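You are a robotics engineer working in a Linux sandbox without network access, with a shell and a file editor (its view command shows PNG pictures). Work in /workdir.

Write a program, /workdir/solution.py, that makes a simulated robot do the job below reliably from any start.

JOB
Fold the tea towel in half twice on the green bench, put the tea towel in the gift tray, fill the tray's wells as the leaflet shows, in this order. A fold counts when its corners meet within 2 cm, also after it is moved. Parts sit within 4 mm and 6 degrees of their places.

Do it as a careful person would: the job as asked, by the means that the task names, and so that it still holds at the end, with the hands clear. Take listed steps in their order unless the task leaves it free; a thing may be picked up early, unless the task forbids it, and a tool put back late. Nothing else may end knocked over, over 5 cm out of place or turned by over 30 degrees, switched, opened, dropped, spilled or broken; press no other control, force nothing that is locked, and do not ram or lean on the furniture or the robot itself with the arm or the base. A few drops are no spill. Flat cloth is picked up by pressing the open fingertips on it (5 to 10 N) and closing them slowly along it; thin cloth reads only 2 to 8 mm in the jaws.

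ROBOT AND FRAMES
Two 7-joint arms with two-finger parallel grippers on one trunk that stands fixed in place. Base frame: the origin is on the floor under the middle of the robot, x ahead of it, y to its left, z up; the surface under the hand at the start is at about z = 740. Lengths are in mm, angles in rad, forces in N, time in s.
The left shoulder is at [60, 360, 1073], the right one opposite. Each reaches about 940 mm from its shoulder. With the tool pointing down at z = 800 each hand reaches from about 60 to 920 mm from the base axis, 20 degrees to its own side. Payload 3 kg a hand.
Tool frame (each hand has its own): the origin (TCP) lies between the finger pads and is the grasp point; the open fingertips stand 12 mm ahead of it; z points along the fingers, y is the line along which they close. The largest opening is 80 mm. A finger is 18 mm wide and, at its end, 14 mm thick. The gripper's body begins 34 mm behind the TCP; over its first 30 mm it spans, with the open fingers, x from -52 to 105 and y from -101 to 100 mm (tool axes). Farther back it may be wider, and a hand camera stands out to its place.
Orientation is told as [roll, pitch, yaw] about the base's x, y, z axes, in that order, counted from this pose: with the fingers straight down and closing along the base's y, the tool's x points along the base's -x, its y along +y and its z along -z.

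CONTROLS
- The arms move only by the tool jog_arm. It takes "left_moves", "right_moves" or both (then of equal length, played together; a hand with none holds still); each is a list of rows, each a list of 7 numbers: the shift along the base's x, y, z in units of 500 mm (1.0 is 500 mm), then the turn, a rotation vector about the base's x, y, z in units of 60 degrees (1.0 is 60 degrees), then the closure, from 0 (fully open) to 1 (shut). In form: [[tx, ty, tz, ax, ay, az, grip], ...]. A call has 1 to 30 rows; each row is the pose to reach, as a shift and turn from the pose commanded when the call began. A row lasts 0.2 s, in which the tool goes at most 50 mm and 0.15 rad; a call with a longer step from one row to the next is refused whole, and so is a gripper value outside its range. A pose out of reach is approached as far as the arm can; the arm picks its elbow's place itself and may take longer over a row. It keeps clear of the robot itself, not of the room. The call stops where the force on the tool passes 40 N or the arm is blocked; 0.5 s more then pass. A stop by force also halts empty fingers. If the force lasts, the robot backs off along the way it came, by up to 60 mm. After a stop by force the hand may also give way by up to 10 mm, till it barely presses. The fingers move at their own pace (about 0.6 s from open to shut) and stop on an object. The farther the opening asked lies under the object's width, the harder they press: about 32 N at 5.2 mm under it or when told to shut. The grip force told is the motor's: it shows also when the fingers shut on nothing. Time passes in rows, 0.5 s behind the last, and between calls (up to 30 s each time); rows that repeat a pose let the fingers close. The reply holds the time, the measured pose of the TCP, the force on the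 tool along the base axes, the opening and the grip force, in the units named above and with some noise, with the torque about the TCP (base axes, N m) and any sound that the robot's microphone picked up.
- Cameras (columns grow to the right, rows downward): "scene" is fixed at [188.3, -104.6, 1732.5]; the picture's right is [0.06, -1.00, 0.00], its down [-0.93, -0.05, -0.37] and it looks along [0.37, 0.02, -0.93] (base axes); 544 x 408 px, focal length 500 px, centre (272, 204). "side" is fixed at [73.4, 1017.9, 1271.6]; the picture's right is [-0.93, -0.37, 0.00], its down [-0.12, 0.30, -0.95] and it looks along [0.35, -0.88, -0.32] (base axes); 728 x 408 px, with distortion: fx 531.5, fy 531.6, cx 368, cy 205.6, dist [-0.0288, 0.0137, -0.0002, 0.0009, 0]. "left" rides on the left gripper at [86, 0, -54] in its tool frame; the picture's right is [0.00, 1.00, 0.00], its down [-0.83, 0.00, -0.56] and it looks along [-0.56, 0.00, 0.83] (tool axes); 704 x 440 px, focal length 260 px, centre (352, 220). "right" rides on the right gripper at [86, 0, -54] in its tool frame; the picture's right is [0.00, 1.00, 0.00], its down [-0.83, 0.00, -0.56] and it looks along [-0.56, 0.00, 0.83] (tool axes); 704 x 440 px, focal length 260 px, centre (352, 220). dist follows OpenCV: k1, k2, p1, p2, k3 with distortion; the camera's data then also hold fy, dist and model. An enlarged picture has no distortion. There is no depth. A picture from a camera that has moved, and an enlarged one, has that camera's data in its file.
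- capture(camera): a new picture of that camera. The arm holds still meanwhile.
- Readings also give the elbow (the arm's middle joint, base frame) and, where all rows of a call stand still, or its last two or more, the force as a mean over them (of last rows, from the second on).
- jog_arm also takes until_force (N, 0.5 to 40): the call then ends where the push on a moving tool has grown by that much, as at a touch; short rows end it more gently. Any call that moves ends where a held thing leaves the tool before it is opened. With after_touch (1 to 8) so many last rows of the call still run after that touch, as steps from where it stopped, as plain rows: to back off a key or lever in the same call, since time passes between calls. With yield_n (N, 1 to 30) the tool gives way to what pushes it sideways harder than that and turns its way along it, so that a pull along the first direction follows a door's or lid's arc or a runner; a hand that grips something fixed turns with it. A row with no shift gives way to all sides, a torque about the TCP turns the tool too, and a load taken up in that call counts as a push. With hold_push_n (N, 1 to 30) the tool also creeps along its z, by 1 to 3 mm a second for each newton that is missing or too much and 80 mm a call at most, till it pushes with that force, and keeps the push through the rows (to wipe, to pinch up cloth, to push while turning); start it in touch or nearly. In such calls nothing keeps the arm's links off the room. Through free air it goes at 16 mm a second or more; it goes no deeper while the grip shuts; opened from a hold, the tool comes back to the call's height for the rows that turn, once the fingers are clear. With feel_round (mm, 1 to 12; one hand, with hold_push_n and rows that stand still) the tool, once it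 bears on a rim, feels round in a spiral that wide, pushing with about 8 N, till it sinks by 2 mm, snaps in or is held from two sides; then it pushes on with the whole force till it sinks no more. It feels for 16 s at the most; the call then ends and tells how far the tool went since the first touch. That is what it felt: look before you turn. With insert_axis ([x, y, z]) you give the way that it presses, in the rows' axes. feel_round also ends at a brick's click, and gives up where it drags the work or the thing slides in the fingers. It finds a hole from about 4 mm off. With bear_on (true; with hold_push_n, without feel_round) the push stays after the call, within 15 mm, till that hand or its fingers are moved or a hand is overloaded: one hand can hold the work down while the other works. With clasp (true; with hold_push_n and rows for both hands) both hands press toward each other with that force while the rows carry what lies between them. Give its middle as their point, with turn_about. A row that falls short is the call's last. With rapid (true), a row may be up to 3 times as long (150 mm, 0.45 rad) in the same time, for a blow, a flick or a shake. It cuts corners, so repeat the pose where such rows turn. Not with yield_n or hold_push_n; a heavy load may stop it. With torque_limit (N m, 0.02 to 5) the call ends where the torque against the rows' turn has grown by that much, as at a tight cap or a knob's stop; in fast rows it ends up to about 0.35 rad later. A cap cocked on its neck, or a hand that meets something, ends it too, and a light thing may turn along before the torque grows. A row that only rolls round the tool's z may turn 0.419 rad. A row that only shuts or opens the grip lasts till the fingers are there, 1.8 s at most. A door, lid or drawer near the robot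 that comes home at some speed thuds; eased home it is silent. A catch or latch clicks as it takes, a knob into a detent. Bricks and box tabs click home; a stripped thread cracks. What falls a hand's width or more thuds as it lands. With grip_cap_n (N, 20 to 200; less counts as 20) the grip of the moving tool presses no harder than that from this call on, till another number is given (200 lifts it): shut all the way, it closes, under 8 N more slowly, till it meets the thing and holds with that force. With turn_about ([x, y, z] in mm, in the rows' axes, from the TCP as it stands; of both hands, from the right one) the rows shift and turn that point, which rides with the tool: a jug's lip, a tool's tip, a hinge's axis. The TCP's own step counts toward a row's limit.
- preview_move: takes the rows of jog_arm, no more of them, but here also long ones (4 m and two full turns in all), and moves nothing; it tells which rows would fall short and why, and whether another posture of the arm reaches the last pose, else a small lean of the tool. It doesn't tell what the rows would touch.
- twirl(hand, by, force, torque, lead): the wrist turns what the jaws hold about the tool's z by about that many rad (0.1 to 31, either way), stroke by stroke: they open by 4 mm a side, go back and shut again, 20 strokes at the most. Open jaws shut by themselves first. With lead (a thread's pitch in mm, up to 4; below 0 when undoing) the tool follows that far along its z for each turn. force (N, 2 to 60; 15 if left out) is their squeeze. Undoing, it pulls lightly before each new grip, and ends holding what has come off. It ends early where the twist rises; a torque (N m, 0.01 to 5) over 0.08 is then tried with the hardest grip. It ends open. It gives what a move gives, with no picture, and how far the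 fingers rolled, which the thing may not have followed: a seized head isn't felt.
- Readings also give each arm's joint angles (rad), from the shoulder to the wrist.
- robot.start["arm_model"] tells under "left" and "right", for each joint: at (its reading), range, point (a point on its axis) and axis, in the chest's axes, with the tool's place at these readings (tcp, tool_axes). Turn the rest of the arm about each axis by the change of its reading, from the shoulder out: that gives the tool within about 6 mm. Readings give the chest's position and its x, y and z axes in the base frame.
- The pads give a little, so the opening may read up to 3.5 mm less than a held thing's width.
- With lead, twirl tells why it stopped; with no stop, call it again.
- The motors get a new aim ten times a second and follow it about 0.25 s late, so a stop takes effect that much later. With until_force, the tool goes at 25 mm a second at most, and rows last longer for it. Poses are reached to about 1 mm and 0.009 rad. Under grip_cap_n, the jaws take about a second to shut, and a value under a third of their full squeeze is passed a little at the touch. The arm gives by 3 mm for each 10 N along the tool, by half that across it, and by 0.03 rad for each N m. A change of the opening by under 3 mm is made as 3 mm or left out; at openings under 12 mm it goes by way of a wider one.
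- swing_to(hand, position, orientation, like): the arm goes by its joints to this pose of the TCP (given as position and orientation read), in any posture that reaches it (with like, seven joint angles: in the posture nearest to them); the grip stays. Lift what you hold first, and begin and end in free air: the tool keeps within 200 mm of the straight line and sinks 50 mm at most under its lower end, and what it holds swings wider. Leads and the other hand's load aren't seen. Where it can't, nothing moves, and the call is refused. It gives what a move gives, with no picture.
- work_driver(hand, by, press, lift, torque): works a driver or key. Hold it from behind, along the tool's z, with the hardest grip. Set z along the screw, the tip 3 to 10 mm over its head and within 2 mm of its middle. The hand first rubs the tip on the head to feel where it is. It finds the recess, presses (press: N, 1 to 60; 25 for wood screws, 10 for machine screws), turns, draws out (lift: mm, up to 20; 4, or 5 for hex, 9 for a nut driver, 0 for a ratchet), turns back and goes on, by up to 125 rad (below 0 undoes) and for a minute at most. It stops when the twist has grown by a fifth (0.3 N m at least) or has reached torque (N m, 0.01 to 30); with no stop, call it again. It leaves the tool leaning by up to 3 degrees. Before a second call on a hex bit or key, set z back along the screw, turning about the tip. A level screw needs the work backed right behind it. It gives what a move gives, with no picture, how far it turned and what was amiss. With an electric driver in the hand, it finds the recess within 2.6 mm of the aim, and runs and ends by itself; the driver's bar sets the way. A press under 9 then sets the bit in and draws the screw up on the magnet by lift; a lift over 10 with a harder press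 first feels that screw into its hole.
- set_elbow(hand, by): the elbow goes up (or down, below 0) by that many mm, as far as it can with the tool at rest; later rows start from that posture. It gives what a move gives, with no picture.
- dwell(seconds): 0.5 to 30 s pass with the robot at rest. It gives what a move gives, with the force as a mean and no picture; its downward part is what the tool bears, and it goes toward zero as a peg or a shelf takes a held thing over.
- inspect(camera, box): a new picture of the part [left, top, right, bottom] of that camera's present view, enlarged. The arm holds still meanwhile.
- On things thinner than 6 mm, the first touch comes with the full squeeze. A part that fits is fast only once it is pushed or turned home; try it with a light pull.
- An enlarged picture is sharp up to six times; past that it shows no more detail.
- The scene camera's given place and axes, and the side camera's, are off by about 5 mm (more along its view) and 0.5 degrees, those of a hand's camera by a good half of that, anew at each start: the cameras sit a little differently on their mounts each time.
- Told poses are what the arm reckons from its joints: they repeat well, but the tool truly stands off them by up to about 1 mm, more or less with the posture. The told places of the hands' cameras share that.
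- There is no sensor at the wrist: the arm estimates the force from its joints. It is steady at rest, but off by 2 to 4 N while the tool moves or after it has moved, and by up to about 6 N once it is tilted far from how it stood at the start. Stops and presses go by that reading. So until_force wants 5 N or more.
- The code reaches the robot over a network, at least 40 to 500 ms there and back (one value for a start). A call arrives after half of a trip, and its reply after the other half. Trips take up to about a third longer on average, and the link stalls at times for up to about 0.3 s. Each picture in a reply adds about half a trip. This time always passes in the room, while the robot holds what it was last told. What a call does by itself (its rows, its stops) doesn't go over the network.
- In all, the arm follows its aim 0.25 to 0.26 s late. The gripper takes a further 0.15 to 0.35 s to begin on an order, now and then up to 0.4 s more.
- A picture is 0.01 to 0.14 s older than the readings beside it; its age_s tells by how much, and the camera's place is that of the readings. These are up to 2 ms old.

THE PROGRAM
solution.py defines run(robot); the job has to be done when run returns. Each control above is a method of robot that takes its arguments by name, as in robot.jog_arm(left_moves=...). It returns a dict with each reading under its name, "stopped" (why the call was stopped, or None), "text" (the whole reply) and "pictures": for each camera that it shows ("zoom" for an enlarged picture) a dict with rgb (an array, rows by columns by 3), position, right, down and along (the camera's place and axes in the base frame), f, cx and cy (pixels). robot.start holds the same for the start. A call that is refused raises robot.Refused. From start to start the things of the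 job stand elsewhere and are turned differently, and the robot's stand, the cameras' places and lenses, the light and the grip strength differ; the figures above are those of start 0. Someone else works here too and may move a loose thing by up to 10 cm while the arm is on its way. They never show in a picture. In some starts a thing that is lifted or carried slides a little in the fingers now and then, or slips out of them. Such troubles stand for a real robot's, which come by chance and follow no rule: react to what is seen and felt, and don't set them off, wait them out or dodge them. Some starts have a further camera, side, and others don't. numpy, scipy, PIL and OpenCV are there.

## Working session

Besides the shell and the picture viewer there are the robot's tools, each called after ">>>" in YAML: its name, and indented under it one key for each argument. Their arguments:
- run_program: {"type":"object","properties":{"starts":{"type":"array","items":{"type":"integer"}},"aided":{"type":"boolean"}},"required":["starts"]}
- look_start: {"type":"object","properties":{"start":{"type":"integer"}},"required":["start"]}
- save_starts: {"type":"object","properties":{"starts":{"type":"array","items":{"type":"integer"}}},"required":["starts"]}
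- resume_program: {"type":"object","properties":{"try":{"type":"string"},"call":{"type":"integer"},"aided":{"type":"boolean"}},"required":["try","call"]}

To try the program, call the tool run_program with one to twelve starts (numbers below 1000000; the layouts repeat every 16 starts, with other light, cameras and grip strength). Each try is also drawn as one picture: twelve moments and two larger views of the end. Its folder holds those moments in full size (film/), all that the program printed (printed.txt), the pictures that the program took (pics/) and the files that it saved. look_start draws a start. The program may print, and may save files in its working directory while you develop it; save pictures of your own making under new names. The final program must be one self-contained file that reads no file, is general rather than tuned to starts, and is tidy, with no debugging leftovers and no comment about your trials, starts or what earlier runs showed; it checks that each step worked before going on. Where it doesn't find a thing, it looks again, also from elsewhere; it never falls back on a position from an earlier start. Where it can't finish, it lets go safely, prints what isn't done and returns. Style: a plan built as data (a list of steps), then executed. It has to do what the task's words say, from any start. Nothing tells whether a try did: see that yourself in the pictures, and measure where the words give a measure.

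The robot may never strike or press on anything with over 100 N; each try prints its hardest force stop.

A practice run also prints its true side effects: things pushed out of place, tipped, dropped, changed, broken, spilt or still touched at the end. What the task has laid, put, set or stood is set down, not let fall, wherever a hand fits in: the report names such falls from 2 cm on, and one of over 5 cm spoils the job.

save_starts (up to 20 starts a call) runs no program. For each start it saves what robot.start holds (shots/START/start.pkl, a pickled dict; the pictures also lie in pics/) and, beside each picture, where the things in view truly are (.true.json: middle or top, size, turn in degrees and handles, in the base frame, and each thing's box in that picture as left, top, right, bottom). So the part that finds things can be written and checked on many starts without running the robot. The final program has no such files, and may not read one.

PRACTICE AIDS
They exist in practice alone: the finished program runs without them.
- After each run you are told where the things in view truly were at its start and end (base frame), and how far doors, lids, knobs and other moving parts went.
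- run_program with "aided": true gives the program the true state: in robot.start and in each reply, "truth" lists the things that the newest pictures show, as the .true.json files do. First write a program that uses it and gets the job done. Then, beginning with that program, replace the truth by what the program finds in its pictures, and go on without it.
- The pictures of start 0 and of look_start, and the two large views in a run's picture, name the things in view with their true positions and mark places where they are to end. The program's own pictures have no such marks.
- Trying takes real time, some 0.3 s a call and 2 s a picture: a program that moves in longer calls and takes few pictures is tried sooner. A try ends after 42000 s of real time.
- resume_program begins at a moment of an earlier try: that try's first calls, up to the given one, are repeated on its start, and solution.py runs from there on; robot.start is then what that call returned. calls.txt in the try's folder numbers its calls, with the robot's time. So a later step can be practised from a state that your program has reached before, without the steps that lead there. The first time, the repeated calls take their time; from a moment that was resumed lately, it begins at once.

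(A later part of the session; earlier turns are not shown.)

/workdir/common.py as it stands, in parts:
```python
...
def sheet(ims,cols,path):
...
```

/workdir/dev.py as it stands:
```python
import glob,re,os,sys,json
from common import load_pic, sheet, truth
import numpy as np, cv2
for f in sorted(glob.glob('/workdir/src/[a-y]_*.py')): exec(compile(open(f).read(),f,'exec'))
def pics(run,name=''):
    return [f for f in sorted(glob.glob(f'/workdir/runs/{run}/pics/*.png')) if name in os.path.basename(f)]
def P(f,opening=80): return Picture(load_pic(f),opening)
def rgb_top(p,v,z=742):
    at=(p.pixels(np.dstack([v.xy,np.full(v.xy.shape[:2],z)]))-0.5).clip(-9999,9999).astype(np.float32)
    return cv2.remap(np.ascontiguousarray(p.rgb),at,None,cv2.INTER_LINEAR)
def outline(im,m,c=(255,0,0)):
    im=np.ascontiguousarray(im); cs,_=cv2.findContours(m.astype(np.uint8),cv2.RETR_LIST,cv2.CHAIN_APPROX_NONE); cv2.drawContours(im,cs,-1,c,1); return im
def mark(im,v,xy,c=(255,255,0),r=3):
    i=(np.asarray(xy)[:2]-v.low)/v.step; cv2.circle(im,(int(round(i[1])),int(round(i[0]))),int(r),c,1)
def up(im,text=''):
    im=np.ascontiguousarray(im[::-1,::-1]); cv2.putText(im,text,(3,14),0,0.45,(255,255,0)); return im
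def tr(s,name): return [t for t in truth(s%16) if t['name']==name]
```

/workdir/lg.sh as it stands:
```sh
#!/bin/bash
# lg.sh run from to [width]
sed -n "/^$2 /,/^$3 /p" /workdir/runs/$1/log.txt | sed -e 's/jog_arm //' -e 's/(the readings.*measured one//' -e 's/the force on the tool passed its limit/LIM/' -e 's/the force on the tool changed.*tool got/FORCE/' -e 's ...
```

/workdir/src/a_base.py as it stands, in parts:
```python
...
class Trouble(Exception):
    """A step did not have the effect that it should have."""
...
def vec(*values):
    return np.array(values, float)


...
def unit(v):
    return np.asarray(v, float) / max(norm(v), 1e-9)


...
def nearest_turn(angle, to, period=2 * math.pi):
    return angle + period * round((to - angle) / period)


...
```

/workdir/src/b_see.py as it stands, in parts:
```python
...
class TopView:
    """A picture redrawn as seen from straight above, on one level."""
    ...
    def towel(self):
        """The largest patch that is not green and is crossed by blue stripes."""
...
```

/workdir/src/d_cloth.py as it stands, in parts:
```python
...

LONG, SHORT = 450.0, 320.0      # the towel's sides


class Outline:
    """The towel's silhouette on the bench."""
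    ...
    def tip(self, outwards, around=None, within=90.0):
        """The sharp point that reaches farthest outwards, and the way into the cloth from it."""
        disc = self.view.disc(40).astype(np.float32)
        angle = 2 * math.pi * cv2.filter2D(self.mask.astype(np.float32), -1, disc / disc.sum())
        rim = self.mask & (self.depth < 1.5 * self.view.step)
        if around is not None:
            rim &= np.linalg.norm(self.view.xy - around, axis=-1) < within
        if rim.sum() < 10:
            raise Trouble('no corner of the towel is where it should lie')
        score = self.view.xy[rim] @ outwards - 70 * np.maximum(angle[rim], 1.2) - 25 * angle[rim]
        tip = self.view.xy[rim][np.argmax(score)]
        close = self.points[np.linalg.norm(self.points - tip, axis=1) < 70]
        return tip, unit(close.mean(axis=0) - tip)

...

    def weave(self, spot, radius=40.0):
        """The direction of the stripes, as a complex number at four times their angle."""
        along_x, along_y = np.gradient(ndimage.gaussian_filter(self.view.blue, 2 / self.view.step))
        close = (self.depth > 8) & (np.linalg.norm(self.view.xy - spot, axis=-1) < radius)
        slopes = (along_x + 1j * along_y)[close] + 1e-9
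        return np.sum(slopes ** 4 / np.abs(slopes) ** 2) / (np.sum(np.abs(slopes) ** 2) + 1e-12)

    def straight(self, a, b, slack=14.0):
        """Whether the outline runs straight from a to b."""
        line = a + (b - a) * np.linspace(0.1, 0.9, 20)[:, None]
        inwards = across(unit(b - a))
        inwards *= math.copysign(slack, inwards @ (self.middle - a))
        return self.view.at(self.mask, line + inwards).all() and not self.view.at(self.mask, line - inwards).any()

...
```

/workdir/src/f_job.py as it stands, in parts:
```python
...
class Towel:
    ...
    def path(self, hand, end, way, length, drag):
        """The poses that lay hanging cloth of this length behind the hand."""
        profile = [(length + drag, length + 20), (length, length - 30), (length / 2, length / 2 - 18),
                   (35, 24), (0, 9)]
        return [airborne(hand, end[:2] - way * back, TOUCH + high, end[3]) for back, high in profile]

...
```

>>> run_program:
  starts: [0,4,6,12,13,9,16,22]
  aided: true

```text
start 0: the program ran to its end; ended at 321 s after 125 calls; force stops 0; side effects: none; picture: runs/025_start0/film.png
truly, at the start (base frame, mm): tea towel middle [498.0, 166.0, 758.0], its own corners [[425.0, 119.0, 741.0], [477.0, 52.0, 741.0], [505.0, 241.0, 741.0], [437.0, 270.0, 742.0]], 26% lying open; green bench top [695.0, -50.0, 740.0], turned 90.0 degrees; gift tray top [500.0, -293.0, 744.0], turned 90.0 degrees; copper cup middle [760.0, -293.0, 770.0], turned -135.0 degrees; copper cup middle [707.0, -95.0, 770.0], turned 84.0 degrees; tea tin middle [729.0, -210.0, 775.0], turned -135.0 degrees; pocket flask middle [740.0, -418.0, 820.0], turned -178.0 degrees; gift tray middle [500.0, -330.0, 757.0], turned -90.0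 degrees
truly, at the end (base frame, mm): tea towel middle [590.0, 286.0, 745.0], its own corners [[744.0, 55.0, 742.0], [546.0, 141.0, 741.0], [476.0, 499.0, 741.0], [732.0, 510.0, 743.0]], 87% lying open; green bench top [695.0, -50.0, 740.0], turned 90.0 degrees; gift tray top [500.0, -293.0, 744.0], turned 90.0 degrees; copper cup middle [760.0, -293.0, 770.0], turned -135.0 degrees; copper cup middle [707.0, -95.0, 770.0], turned 84.0 degrees; tea tin middle [729.0, -210.0, 775.0], turned -135.0 degrees; pocket flask middle [740.0, -418.0, 820.0], turned -178.0 degrees; gift tray middle [500.0, -330.0, 757.0], turned -90.0 degrees

start 4: the program ran to its end; ended at 297 s after 97 calls; force stops 0; side effects: none; picture: runs/025_start4/film.png
truly, at the start (base frame, mm): tea towel middle [423.0, 206.0, 757.0], its own corners [[384.0, 123.0, 741.0], [470.0, 92.0, 741.0], [375.0, 312.0, 741.0], [327.0, 231.0, 748.0]], 29% lying open; green bench top [595.0, 50.0, 740.0], turned 90.0 degrees; gift tray top [400.0, -193.0, 744.0], turned 90.0 degrees; copper cup middle [655.0, -164.0, 770.0], turned 138.0 degrees; copper cup middle [638.0, 12.0, 770.0], turned -98.0 degrees; tea tin middle [488.0, -7.0, 775.0], turned 15.0 degrees; pocket flask middle [666.0, -290.0, 820.0], turned -115.0 degrees; gift tray middle [400.0, -230.0, 757.0], turned -90.0 degrees; large mug box middle [890.0, -390.0, 840.0], turned -88.0 degrees; gift leaflet middle [842.0, -62.0, 873.0], turned -93.0 degrees; large mug box middle [890.0, -500.0, 840.0], turned -91.0 degrees
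truly, at the end (base frame, mm): tea towel middle [500.0, 363.0, 743.0], its own corners [[410.0, 146.0, 742.0], [642.0, 142.0, 745.0], [647.0, 581.0, 753.0], [359.0, 572.0, 741.0]], 82% lying open; green bench top [595.0, 50.0, 740.0], turned 90.0 degrees; gift tray top [400.0, -193.0, 744.0], turned 90.0 degrees; copper cup middle [655.0, -164.0, 770.0], turned 138.0 degrees; copper cup middle [638.0, 12.0, 770.0], turned -98.0 degrees; tea tin middle [488.0, -7.0, 775.0], turned 15.0 degrees; pocket flask middle [666.0, -290.0, 820.0], turned -115.0 degrees; gift tray middle [400.0, -230.0, 757.0], turned -90.0 degrees

start 6: the program ran to its end; ended at 275 s after 103 calls; force stops 0; side effects: none; picture: runs/025_start6/film.png
truly, at the start (base frame, mm): tea towel middle [489.0, 156.0, 758.0], its own corners [[401.0, 120.0, 741.0], [460.0, 44.0, 741.0], [519.0, 269.0, 741.0], [532.0, 320.0, 741.0]], 28% lying open; green bench top [695.0, -50.0, 740.0], turned 90.0 degrees; gift tray top [500.0, -293.0, 744.0], turned 90.0 degrees; copper cup middle [791.0, -47.0, 770.0], turned 67.0 degrees; copper cup middle [595.0, -81.0, 770.0], turned 21.0 degrees; tea tin middle [729.0, -365.0, 775.0], turned -179.0 degrees; pocket flask middle [743.0, -196.0, 820.0], turned 31.0 degrees; gift tray middle [500.0, -330.0, 757.0], turned -90.0 degrees
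truly, at the end (base frame, mm): tea towel middle [633.0, 241.0, 746.0], its own corners [[711.0, 442.0, 741.0], [484.0, 452.0, 741.0], [539.0, 41.0, 741.0], [710.0, 70.0, 752.0]], 73% lying open; green bench top [695.0, -50.0, 740.0], turned 90.0 degrees; gift tray top [500.0, -293.0, 744.0], turned 90.0 degrees; copper cup middle [791.0, -47.0, 770.0], turned 67.0 degrees; copper cup middle [595.0, -81.0, 770.0], turned 21.0 degrees; tea tin middle [729.0, -365.0, 775.0], turned -179.0 degrees; pocket flask middle [743.0, -196.0, 820.0], turned 31.0 degrees; gift tray middle [500.0, -330.0, 757.0], turned -90.0 degrees

start 12: the program ran to its end; ended at 282 s after 111 calls; force stops 1, the hardest at 54 N; side effects: none; picture: runs/025_start12/film.png
truly, at the start (base frame, mm): tea towel middle [414.0, 227.0, 755.0], its own corners [[376.0, 155.0, 741.0], [448.0, 114.0, 745.0], [373.0, 339.0, 741.0], [305.0, 349.0, 741.0]], 30% lying open; green bench top [645.0, 0.0, 740.0], turned 90.0 degrees; gift tray top [450.0, -243.0, 744.0], turned 90.0 degrees; copper cup middle [716.0, -53.0, 770.0], turned -96.0 degrees; copper cup middle [708.0, -138.0, 770.0], turned 49.0 degrees; tea tin middle [730.0, -265.0, 775.0], turned 8.0 degrees; pocket flask middle [619.0, -82.0, 820.0], turned 153.0 degrees; gift tray middle [450.0, -280.0, 757.0], turned -90.0 degrees; gift leaflet middle [900.0, -50.0, 873.0], turned -90.0 degrees; large mug box middle [940.0, -440.0, 840.0], turned -88.0 degrees
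truly, at the end (base frame, mm): tea towel middle [647.0, 287.0, 751.0], its own corners [[647.0, 557.0, 746.0], [565.0, 321.0, 741.0], [674.0, 129.0, 760.0], [613.0, 134.0, 759.0]], 30% lying open; green bench top [645.0, 0.0, 740.0], turned 90.0 degrees; gift tray top [450.0, -243.0, 744.0], turned 90.0 degrees; copper cup middle [716.0, -53.0, 770.0], turned -96.0 degrees; copper cup middle [708.0, -138.0, 770.0], turned 49.0 degrees; tea tin middle [730.0, -265.0, 775.0], turned 8.0 degrees; pocket flask middle [619.0, -82.0, 820.0], turned 153.0 degrees; gift tray middle [450.0, -280.0, 757.0], turned -90.0 degrees
solution.py:574: RuntimeWarning: divide by zero encountered in scalar divide
  likeness = [np.cos(np.angle(outline.weave(tip + 50 * inwards) / upper)) for tip, inwards in corners]

start 13: the program ran to its end; ended at 325 s after 125 calls; force stops 0; side effects: none; picture: runs/025_start13/film.png
truly, at the start (base frame, mm): tea towel middle [535.0, 164.0, 758.0], its own corners [[487.0, 84.0, 741.0], [578.0, 65.0, 742.0], [505.0, 246.0, 741.0], [397.0, 157.0, 743.0]], 27% lying open; green bench top [695.0, -50.0, 740.0], turned 90.0 degrees; gift tray top [500.0, -293.0, 744.0], turned 90.0 degrees; copper cup middle [558.0, -52.0, 770.0], turned 6.0 degrees; copper cup middle [664.0, -107.0, 770.0], turned -70.0 degrees; tea tin middle [743.0, -363.0, 775.0], turned -110.0 degrees; pocket flask middle [721.0, -209.0, 820.0], turned -83.0 degrees; gift tray middle [500.0, -330.0, 757.0], turned -90.0 degrees; gift leaflet middle [917.0, -194.0, 873.0], turned -90.0 degrees
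truly, at the end (base frame, mm): tea towel middle [627.0, 186.0, 748.0], its own corners [[725.0, 453.0, 742.0], [653.0, 185.0, 741.0], [458.0, 36.0, 745.0], [711.0, 41.0, 749.0]], 42% lying open; green bench top [695.0, -50.0, 740.0], turned 90.0 degrees; gift tray top [500.0, -293.0, 744.0], turned 90.0 degrees; copper cup middle [558.0, -52.0, 770.0], turned 6.0 degrees; copper cup middle [664.0, -107.0, 770.0], turned -70.0 degrees; tea tin middle [743.0, -363.0, 775.0], turned -110.0 degrees; pocket flask middle [721.0, -209.0, 820.0], turned -83.0 degrees; gift tray middle [500.0, -330.0, 757.0], turned -90.0 degrees

start 9: the program ran to its end; ended at 295 s after 110 calls; force stops 0; side effects: none; picture: runs/025_start9/film.png
truly, at the start (base frame, mm): tea towel middle [618.0, 42.0, 757.0], its own corners [[529.0, 1.0, 741.0], [578.0, -72.0, 741.0], [660.0, 151.0, 741.0], [642.0, 190.0, 741.0]], 26% lying open; green bench top [795.0, -100.0, 740.0], turned 90.0 degrees; gift tray top [600.0, -343.0, 744.0], turned 90.0 degrees; copper cup middle [803.0, -202.0, 770.0], turned -45.0 degrees; copper cup middle [733.0, -113.0, 770.0], turned -43.0 degrees; tea tin middle [883.0, -505.0, 775.0], turned 59.0 degrees; pocket flask middle [805.0, -439.0, 820.0], turned 115.0 degrees; gift tray middle [600.0, -380.0, 757.0], turned -90.0 degrees
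truly, at the end (base frame, mm): tea towel middle [693.0, 161.0, 744.0], its own corners [[535.0, 382.0, 743.0], [809.0, 373.0, 741.0], [835.0, -67.0, 741.0], [571.0, -57.0, 741.0]], 86% lying open; green bench top [795.0, -100.0, 740.0], turned 90.0 degrees; gift tray top [600.0, -343.0, 744.0], turned 90.0 degrees; copper cup middle [803.0, -202.0, 770.0], turned -45.0 degrees; copper cup middle [733.0, -113.0, 770.0], turned -43.0 degrees; tea tin middle [883.0, -505.0, 775.0], turned 59.0 degrees; pocket flask middle [805.0, -439.0, 820.0], turned 115.0 degrees; gift tray middle [600.0, -380.0, 757.0], turned -90.0 degrees

start 16: the program ran to its end; ended at 376 s after 143 calls; force stops 0; side effects: none; picture: runs/025_start16/film.png
truly, at the start (base frame, mm): tea towel middle [498.0, 166.0, 758.0], its own corners [[425.0, 119.0, 741.0], [477.0, 52.0, 741.0], [505.0, 241.0, 741.0], [437.0, 270.0, 742.0]], 26% lying open; green bench top [695.0, -50.0, 740.0], turned 90.0 degrees; gift tray top [500.0, -293.0, 744.0], turned 90.0 degrees; copper cup middle [760.0, -293.0, 770.0], turned -135.0 degrees; copper cup middle [707.0, -95.0, 770.0], turned 84.0 degrees; tea tin middle [729.0, -210.0, 775.0], turned -135.0 degrees; pocket flask middle [740.0, -418.0, 820.0], turned -178.0 degrees; gift tray middle [500.0, -330.0, 757.0], turned -90.0 degrees
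truly, at the end (base frame, mm): tea towel middle [525.0, 287.0, 744.0], its own corners [[370.0, 62.0, 741.0], [619.0, 83.0, 741.0], [689.0, 510.0, 749.0], [394.0, 494.0, 741.0]], 87% lying open; green bench top [695.0, -50.0, 740.0], turned 90.0 degrees; gift tray top [500.0, -293.0, 744.0], turned 90.0 degrees; copper cup middle [760.0, -293.0, 770.0], turned -135.0 degrees; copper cup middle [707.0, -95.0, 770.0], turned 84.0 degrees; tea tin middle [729.0, -210.0, 775.0], turned -135.0 degrees; pocket flask middle [740.0, -418.0, 820.0], turned -178.0 degrees; gift tray middle [500.0, -330.0, 757.0], turned -90.0 degrees

start 22: the program ran to its end; ended at 103 s after 47 calls; force stops 0; side effects: none; picture: runs/025_start22/film.png
truly, at the start (base frame, mm): tea towel middle [489.0, 156.0, 758.0], its own corners [[401.0, 120.0, 741.0], [460.0, 44.0, 741.0], [519.0, 269.0, 741.0], [532.0, 320.0, 741.0]], 28% lying open; green bench top [695.0, -50.0, 740.0], turned 90.0 degrees; gift tray top [500.0, -293.0, 744.0], turned 90.0 degrees; copper cup middle [791.0, -47.0, 770.0], turned 67.0 degrees; copper cup middle [595.0, -81.0, 770.0], turned 21.0 degrees; tea tin middle [729.0, -365.0, 775.0], turned -179.0 degrees; pocket flask middle [743.0, -196.0, 820.0], turned 31.0 degrees; gift tray middle [500.0, -330.0, 757.0], turned -90.0 degrees
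truly, at the end (base frame, mm): tea towel middle [669.0, 317.0, 751.0], its own corners [[563.0, 317.0, 748.0], [732.0, 55.0, 749.0], [744.0, 469.0, 753.0], [599.0, 452.0, 741.0]], 33% lying open; green bench top [695.0, -50.0, 740.0], turned 90.0 degrees; gift tray top [500.0, -293.0, 744.0], turned 90.0 degrees; copper cup middle [791.0, -47.0, 770.0], turned 67.0 degrees; copper cup middle [595.0, -81.0, 770.0], turned 21.0 degrees; tea tin middle [729.0, -365.0, 775.0], turned -179.0 degrees; pocket flask middle [743.0, -196.0, 820.0], turned 31.0 degrees; gift tray middle [500.0, -330.0, 757.0], turned -90.0 degrees
```

```bash
cd /workdir; for d in runs/025_*; do echo $d; grep '^##' $d/log.txt | sed -e 's/, dtype=float32//' -e 's/np.float32//' -e 's/array//'; done
```

```text
runs/025_start0
##    look #5 box 250 245 area 28 open 0.26 z[1 1 1 2] sides [85, 191, 74, 151]
## #20 draw 378 l c0 [47 72] w4.3 r c2 [ 23 181] w4.1 open 0.37
##    look #25 box 436 192 area 37 open 0.4 z[1 2 1 1] sides [103, 280, 173, 369]
## #36 open ((([0.75, 0.96]), (0.05081614)), ['right', 'left'], 408.7542048713383) 328 l c0 [ 58 235] w2.8 r c3 [ 29 252] w2.8 open 0.7
##    look #41 box 442 294 area 77 open 0.73 z[1 4 1 1] sides [245, 388, 254, 418]
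##    hem 415 False
## #56 draw 494 l c1 [ 25 266] w3.6 r c3 [ 28 265] w2.5 open 0.48
##    look #61 box 490 246 area 51 open 0.51 z[ 1  1  1 28] sides [280, 373, 273, 419]
## #64 open ((([0.95, 0.99]), (0.09380098)), ['right', 'left'], 377.8306498948967) 0 l c2 [381 396] w79.7 r c3 [ 66 269] w79.9 open 0.52
## #81 draw 510 l c2 [ 43 262] w3.2 r c0 [ 27 282] w2.9 open 0.55
##    look #86 box 538 241 area 55 open 0.55 z[10  3  1  8] sides [298, 440, 300, 421]
## #94 open ((([1. , 0.5]), (0.07348046)), ['left'], 430.2859514323004) 393 l c3 [ 44 245] w2.8 r c0 [ 27 272] w2.9 open 0.83
##    look #99 box 465 312 area 91 open 0.87 z[1 1 1 1] sides [289, 451, 267, 439]
##    hem 448 True
## #108 hem 320 l c2 [ 31 291] w2.7 r c1 [ 48 286] w2.5 open 0.88
##    look #113 box 462 304 area 93 open 0.95 z[2 1 1 2] sides [308, 429, 309, 449]
##    hem 452 True
## #121 hem 320 l c3 [ 38 238] w2.7 r c0 [ 46 171] w2.2 open 0.77
##    look #125 box 458 324 area 90 open 0.87 z[2 1 1 3] sides [216, 365, 256, 455]
runs/025_start12
##    look #5 box 282 207 area 30 open 0.3 z[1 5 1 1] sides [83, 237, 69, 207]
## #20 draw 452 l c2 [ 82 154] w10.9 r c0 [ 25 234] w3.4 open 0.52
##    look #25 box 512 228 area 53 open 0.56 z[ 1  1 12  7] sides [233, 445, 150, 409]
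## #37 open ((([-0.18,  0.92]), (0.06183809)), ['right', 'left'], 445.2998989445203) 381 l c2 [ 33 238] w3.1 r c1 [ 21 256] w2.5 open 0.8
##    look #42 box 463 294 area 84 open 0.83 z[ 1  1 10  1] sides [244, 439, 263, 433]
##    hem 426 False
## #59 draw 383 l c0 [ 38 250] w2.8 r c3 [ 36 114] w3.1 open 0.29
##    look #64 box 478 121 area 25 open 0.3 z[ 7  5 18  4] sides [283, 188, 146, 399]
## #72 open ((([0.71, 0.71]), (0.0)), ['left'], 441.0011337853906) 392 l c0 [ 30 242] w2.8 r c3 [ 27 154] w3.1 open 0.33
##    look #77 box 501 188 area 38 open 0.37 z[ 1  1 15 23] sides [266, 242, 115, 430]
##    hem 513 False
## #93 draw 438 l c0 [ 25 257] w3.1 r c2 [ 2 32] w6.7 open 0.21
##    look #98 box 442 97 area 17 open 0.22 z[ 1  5 23 19] sides [275, 196, 34, 427]
## #106 open ((([0.71, 0.71]), (0.0)), ['left'], 477.12681752339176) 420 l c0 [ 26 240] w3.4 r c2 [ 2 31] w6.7 open 0.27
##    look #111 box 495 171 area 32 open 0.3 z[ 6  1 20 19] sides [250, 222, 61, 425]
##    hem 493 False
runs/025_start13
##    look #5 box 267 223 area 28 open 0.27 z[1 2 1 3] sides [93, 195, 140, 116]
## #24 draw 510 l c3 [ 38 235] w2.5 r c1 [ 31 287] w2.0 open 0.51
##    look #29 box 520 246 area 50 open 0.55 z[ 1 13  3  5] sides [290, 397, 269, 436]
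## #42 open ((([0.53, 0.94]), (0.043048274)), ['right', 'left'], 428.2989610073786) 408 l c3 [ 25 270] w2.0 r c0 [ 40 276] w3.4 open 0.84
##    look #47 box 465 313 area 88 open 0.87 z[7 1 1 1] sides [304, 455, 250, 441]
##    hem 448 False
## #63 draw 502 l c1 [ 33 261] w2.7 r c3 [ 28 251] w3.1 open 0.5
##    look #68 box 492 233 area 50 open 0.53 z[ 6  5 10  1] sides [276, 425, 266, 387]
## #81 open ((([0.03, 0.56]), (0.036945734)), ['right', 'left'], 424.92352253081964) 376 l c1 [ 26 244] w3.4 r c2 [ 38 231] w2.7 open 0.73
##    look #86 box 438 307 area 77 open 0.76 z[1 1 7 1] sides [272, 414, 258, 446]
##    hem 438 False
## #102 draw 510 l c0 [ 44 266] w2.9 r c2 [ 30 283] w10.8 open 0.56
##    look #107 box 532 247 area 56 open 0.58 z[ 9  8 19 19] sides [301, 412, 289, 426]
## #120 open ((([-0.73,  0.62]), (0.018281184)), ['right', 'left'], 434.897689117797) 392 l c0 [  5 277] w1.6 r c3 [ 30 125] w3.1 open 0.42
##    look #125 box 506 240 area 42 open 0.42 z[2 1 5 9] sides [278, 245, 253, 412]
##    hem 505 False
runs/025_start16
##    look #5 box 281 213 area 27 open 0.26 z[1 1 1 2] sides [85, 191, 74, 151]
## #20 draw 421 l c0 [37 74] w6.5 r c2 [ 34 255] w3.4 open 0.44
##    look #25 box 470 244 area 45 open 0.51 z[ 1  1 28  1] sides [96, 381, 299, 379]
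## #36 open ((([1., 1.]), (0.06349575)), ['right', 'left'], 402.8001986096829) 344 l c0 [ 57 149] w2.7 r c3 [ 28 224] w3.0 open 0.61
##    look #41 box 412 276 area 68 open 0.66 z[1 1 8 8] sides [126, 402, 232, 427]
##    hem 408 False
## #57 draw 510 l c2 [ 36 228] w3.8 r c0 [ 13 265] w3.0 open 0.53
##    look #62 box 538 237 area 53 open 0.56 z[14  1 40  4] sides [271, 415, 249, 414]
## #73 open ((([0.17, 0.93]), (0.046602026)), ['right', 'left'], 451.7565716179456) 361 l c2 [ 55 258] w2.3 r c1 [ 17 262] w11.4 open 0.86
##    look #78 box 448 316 area 93 open 0.91 z[ 3  1 12  1] sides [290, 432, 289, 448]
##    hem 444 True
## #87 hem 320 l c3 [ 25 303] w3.0 r c0 [ 46 246] w2.3 open 0.89
##    look #92 box 456 312 area 94 open 0.94 z[2 2 6 1] sides [277, 422, 301, 436]
##    hem 432 False
## #108 draw 510 l c2 [ 43 252] w2.7 r c0 [ 29 269] w3.4 open 0.48
##    look #113 box 522 232 area 51 open 0.53 z[35  1 18 11] sides [290, 444, 290, 394]
## #126 open ((([0.88, 0.98]), (0.08460704)), ['right', 'left'], 435.6604182158393) 411 l c2 [ 13 271] w1.9 r c1 [ 23 239] w4.2 open 0.82
##    look #131 box 457 311 area 88 open 0.84 z[1 4 3 1] sides [263, 420, 287, 436]
##    hem 433 True
## #139 hem 320 l c3 [ 35 302] w3.0 r c0 [ 44 230] w2.3 open 0.81
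##    look #143 box 452 310 area 87 open 0.87 z[1 1 9 1] sides [250, 433, 296, 433]
##    hem 434 False
runs/025_start22
##    look #5 box 286 190 area 28 open 0.28 z[1 1 1 1] sides [96, 233, 53, 239]
## #21 draw 510 l c3 [ 56 224] w2.2 r c1 [ 25 292] w2.0 open 0.58
##    look #26 box 475 282 area 58 open 0.58 z[ 1 21  4  1] sides [305, 412, 228, 449]
## #34 open ((([0.99, 0.6 ]), (0.09082221)), ['left'], 421.921793701155) 374 l c2 [ 36 120] w3.9 r c1 [ 26 290] w2.0 open 0.29
##    look #39 box 412 198 area 35 open 0.33 z[ 8  9 13  1] sides [312, 414, 146, 140]
##    hem 423 False
## #41 TROUBLE the towel is not in view 0 l c1 [137 353] w80.1 r c1 [595 740] w80.1 open 0.33
##    look #43 box 414 199 area 35 open 0.33 z[ 8  9 13  1] sides [312, 414, 146, 140]
## #45 TROUBLE the towel is not in view 0 l c1 [137 351] w80.1 r c1 [595 740] w80.1 open 0.33
##    look #47 box 406 200 area 35 open 0.33 z[ 8  9 13  1] sides [312, 414, 146, 140]
runs/025_start4
##    look #5 box 306 202 area 31 open 0.29 z[1 1 1 8] sides [91, 240, 94, 122]
## #23 draw 454 l c0 [ 39 151] w4.4 r c2 [ 42 262] w2.6 open 0.42
##    look #28 box 498 216 area 43 open 0.45 z[ 1  9 34  7] sides [131, 425, 303, 317]
## #31 open ((([0.1 , 0.99]), (0.05933538)), ['right', 'left'], 367.2383422247737) 0 l c3 [373 383] w80.1 r c2 [ 89 269] w79.8 open 0.47
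## #48 draw 510 l c3 [ 27 269] w2.9 r c1 [ 20 261] w2.6 open 0.53
##    look #53 box 504 244 area 53 open 0.54 z[ 5 37  1 16] sides [259, 401, 321, 429]
## #60 open ((([1.  , 0.87]), (0.07457671)), ['left'], 418.6096033298806) 368 l c2 [ 36 260] w2.9 r c1 [ 20 159] w2.6 open 0.7
##    look #65 box 443 280 area 76 open 0.73 z[ 6  1 14  1] sides [176, 446, 272, 402]
##    hem 422 False
## #80 draw 510 l c3 [ 30 273] w2.3 r c1 [ 23 264] w3.1 open 0.53
##    look #85 box 558 246 area 56 open 0.53 z[ 7 34  8  9] sides [273, 420, 308, 436]
## #92 open ((([1.  , 0.81]), (0.08988548)), ['left'], 433.23203944306795) 384 l c2 [ 31 258] w2.9 r c1 [ 23 210] w2.9 open 0.77
##    look #97 box 450 292 area 84 open 0.82 z[ 2  5 13  1] sides [232, 439, 288, 429]
##    hem 435 False
runs/025_start6
##    look #5 box 290 192 area 29 open 0.28 z[1 1 1 1] sides [96, 233, 53, 239]
## #22 draw 370 l c0 [28 49] w8.3 r c2 [ 24 134] w5.0 open 0.33
##    look #27 box 394 166 area 31 open 0.34 z[1 2 1 1] sides [53, 311, 131, 258]
## #30 open ((([0.4 , 0.69]), (0.065375924)), ['right', 'left'], 317.52165280497013) 0 l c3 [387 392] w79.9 r c2 [ 77 150] w79.9 open 0.35
## #46 draw 466 l c3 [ 22 270] w2.9 r c1 [ 31 275] w3.2 open 0.52
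##    look #51 box 484 260 area 55 open 0.54 z[ 2 16  1  2] sides [297, 430, 257, 316]
## #59 open ((([0.96, 0.84]), (0.071699955)), ['left'], 433.5089387775066) 384 l c2 [ 39 245] w2.9 r c1 [ 28 201] w2.8 open 0.7
##    look #64 box 454 287 area 75 open 0.72 z[1 7 3 1] sides [192, 437, 269, 403]
##    hem 418 False
## #80 draw 488 l c0 [ 13 207] w3.6 r c2 [ 22 200] w3.4 open 0.47
##    look #85 box 494 205 area 48 open 0.52 z[ 1 10 22  1] sides [220, 403, 216, 350]
## #98 open ((([0.58, 1.  ]), (0.029446255)), ['right', 'left'], 444.6166888455718) 374 l c0 [ 15 230] w11.9 r c3 [ 23 171] w3.5 open 0.66
##    look #103 box 440 288 area 77 open 0.73 z[ 1  1  1 12] sides [227, 415, 174, 372]
##    hem 415 False
runs/025_start9
##    look #5 box 303 187 area 29 open 0.26 z[1 1 1 1] sides [88, 238, 43, 220]
## #21 draw 395 l c0 [ 14 106] w4.8 r c2 [ 30 276] w2.5 open 0.43
##    look #26 box 454 248 area 45 open 0.46 z[ 1  1 37  1] sides [123, 288, 303, 349]
## #29 open ((([0.85, 0.85]), (0.10578636)), ['right', 'left'], 382.3349317025584) 0 l c3 [393 396] w80.0 r c2 [ 76 283] w79.6 open 0.46
## #46 draw 499 l c3 [ 27 267] w2.9 r c1 [ 34 261] w2.9 open 0.52
##    look #51 box 480 236 area 52 open 0.52 z[ 5 39  4 10] sides [273, 401, 317, 429]
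## #64 open ((([1., 1.]), (0.061091784)), ['right', 'left'], 411.0328454028948) 404 l c3 [ 17 289] w1.9 r c0 [ 34 159] w3.1 open 0.4
##    look #69 box 534 224 area 44 open 0.41 z[ 1  4  6 14] sides [237, 226, 300, 437]
##    hem 534 False
## #86 draw 488 l c1 [ 28 263] w2.9 r c3 [ 38 279] w1.8 open 0.52
##    look #91 box 470 262 area 51 open 0.53 z[ 6  4  1 17] sides [295, 445, 268, 332]
## #105 open ((([-0.26,  0.32]), (0.035741672)), ['right', 'left'], 406.3988188959215) 420 l c1 [ 24 278] w1.9 r c2 [ 40 243] w2.9 open 0.85
##    look #110 box 458 318 area 92 open 0.86 z[3 1 1 1] sides [274, 441, 264, 440]
##    hem 445 False
```

```bash
cd /workdir && cat > lk2.py <<'EOF'
# lk2.py cols step run:call,call ... : top view of the picture taken at these calls (capture call numbers)
from dev import *
cols=int(sys.argv[1]); step=float(sys.argv[2]); ims=[]
for a in sys.argv[3:]:
    r,cs=a.split(':'); L=[l.split() for l in open(f'runs/{r}/log.txt') if l[0].isdigit()]
    caps=[int(l[0]) for l in L if l[1] in('capture','inspect')]
    fs=[f for f in pics(r) if not os.path.basename(f).startswith('000')]
    X0=tr(int(r.split('start')[1]),'green bench')[0]['top']
    for c in cs.split(','):
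        f=fs[caps.index(int(c))]; p=P(f); v=TopView(p,(X0[0]-385,X0[1]+10),(X0[0]+115,X0[1]+660),step=step)
        im=rgb_top(p,v); im=outline(np.clip(im*1.3,0,255).astype(np.uint8),v.towel())
        ims.append(up(im,r[4:]+' #'+c))
sheet(ims,cols,'v/a.png')
EOF
python lk2.py 5 2.2 025_start0:41,86,99,113,125 025_start4:53,65,85,97 025_start6:64 025_start13:47,107,125 025_start22:26,39 025_start16:78,92,131 025_start9:51,110
```

```text
(no output)
```

View /workdir/v/a.png

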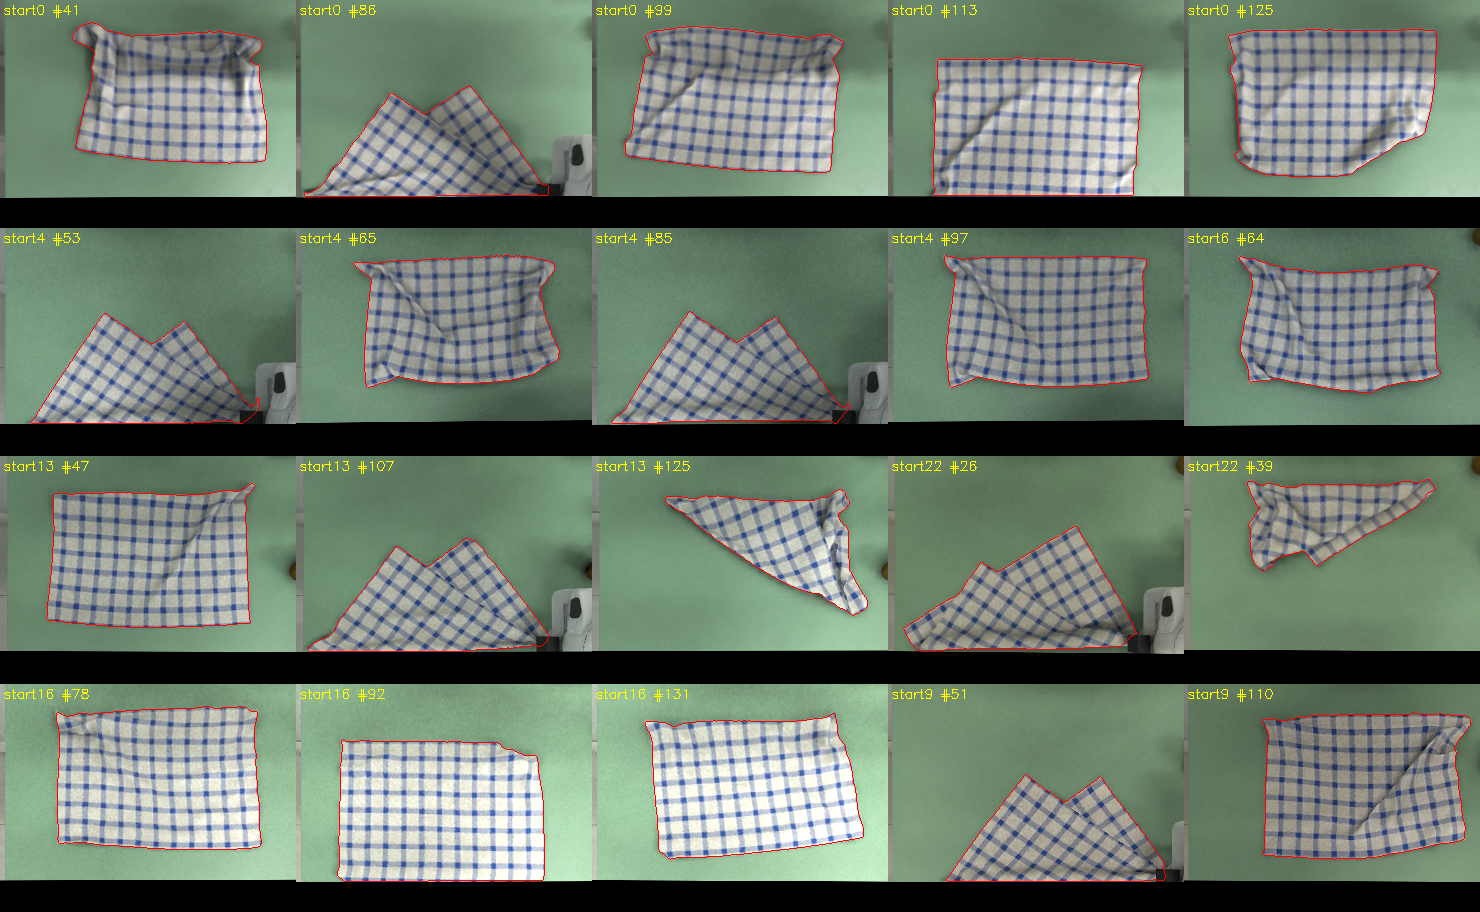

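```bash
cd /workdir && python - <<'EOF'
s=open('src/d_cloth.py').read()
i=s.index("    def weave(");j=s.index("    def straight(")
s=s[:i]+'''    def weave(self, spot, radius=50.0):
        """The direction of the stripes around a spot, up to a quarter turn."""
        offsets = self.view.xy - spot
        weights = np.exp(-2 * (offsets ** 2).sum(axis=-1) / radius ** 2) * (self.depth > 4)
        close = weights > 0.02
        if close.sum() < 50:
            raise Trouble('the towel does not lie as expected')
        blue = weights[close] * (self.view.blue[close] - np.average(self.view.blue[close], weights=weights[close]))
        angles = np.arange(90) * math.pi / 90
        waves = np.exp(2j * math.pi / CHECK * offsets[close] @ [np.cos(angles), np.sin(angles)])
        return angles[np.argmax(np.abs(blue @ waves).reshape(2, 45).sum(axis=0))]

'''+s[j:]
s=s.replace("LONG, SHORT = 450.0, 320.0      # the towel's sides\n","LONG, SHORT = 450.0, 320.0      # the towel's sides\nCHECK = 40.0                    # from stripe to stripe\n")
open('src/d_cloth.py','w').write(s)
EOF
cat >> dev.py <<'EOF'
def pic_at(r,c):
    L=[l.split() for l in open(f'/workdir/runs/{r}/log.txt') if l[0].isdigit()]
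    caps=[int(l[0]) for l in L if l[1] in('capture','inspect')]
    return [f for f in pics(r) if not os.path.basename(f).startswith('000')][caps.index(int(c))]
def bench_of(r):
    t=tr(int(r.split('start')[1]),'green bench')[0]['top']; return t[0]-365,t[1]
EOF
cat > /tmp/w.py <<'EOF'
import sys; sys.path.insert(0,'/workdir')
from dev import *
ims=[]
for d in sorted(glob.glob('runs/025_*')):
    r=d[5:]; L=open(d+'/log.txt').read(); X0,by=bench_of(r)
    for m in re.finditer(r'draw (\d+).*\n(?:[^#].*\n)*##    look #(\d+)',L):
        if int(m.group(1))<450: continue
        p=P(pic_at(r,m.group(2))); v=TopView(p,(X0-20,by+10),(X0+420,by+660),step=2.5); o=Outline(v)
        im=np.clip(rgb_top(p,v)*1.3,0,255).astype(np.uint8)
        cs=[o.tip(unit(vec(1,0.5*s))) for s in (1,-1)]
        spot=vec(X0+67+95,(cs[0][0][1]+cs[1][0][1])/2); u=o.weave(spot); mark(im,v,spot,r=18)
        df=[abs(nearest_turn(o.weave(t+55*i)-u,0,math.pi/2))*57 for t,i in cs]
        mark(im,v,cs[int(np.argmin(df))][0],(255,0,0),6)
        ims.append(up(im,f'{r[9:]}#{m.group(2)} {df[0]:.0f} {df[1]:.0f}'))
im=np.array(cv2.imread(pic_at('025_start22',41)))[:,:,::-1]; ims.append(cv2.resize(im,(260,176)))
sheet(ims,6,'v/a.png')
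EOF
python /tmp/w.py; ./lg.sh 025_start22 39 42
```

```text
39 capture look>overview>outline
##    look #39 box 412 198 area 35 open 0.33 z[ 8  9 13  1] sides [312, 414, 146, 140]
##    hem 423 False
40 take_tips>close_look>travel t=91  | l [745 47 886] F[0 -0 -0] w80.1 | r [420 -330 1080] F[-1 -2 0] w80.1
41 capture take_tips>close_look>outline
## #41 TROUBLE the towel is not in view 0 l c1 [137 353] w80.1 r c1 [595 740] w80.1 open 0.33
42 look>overview>travel t=95  | l [512 283 1106] F[-2 0 -1] w80.1 | r [420 -329 1080] F[1 0 -0] w80.1
```

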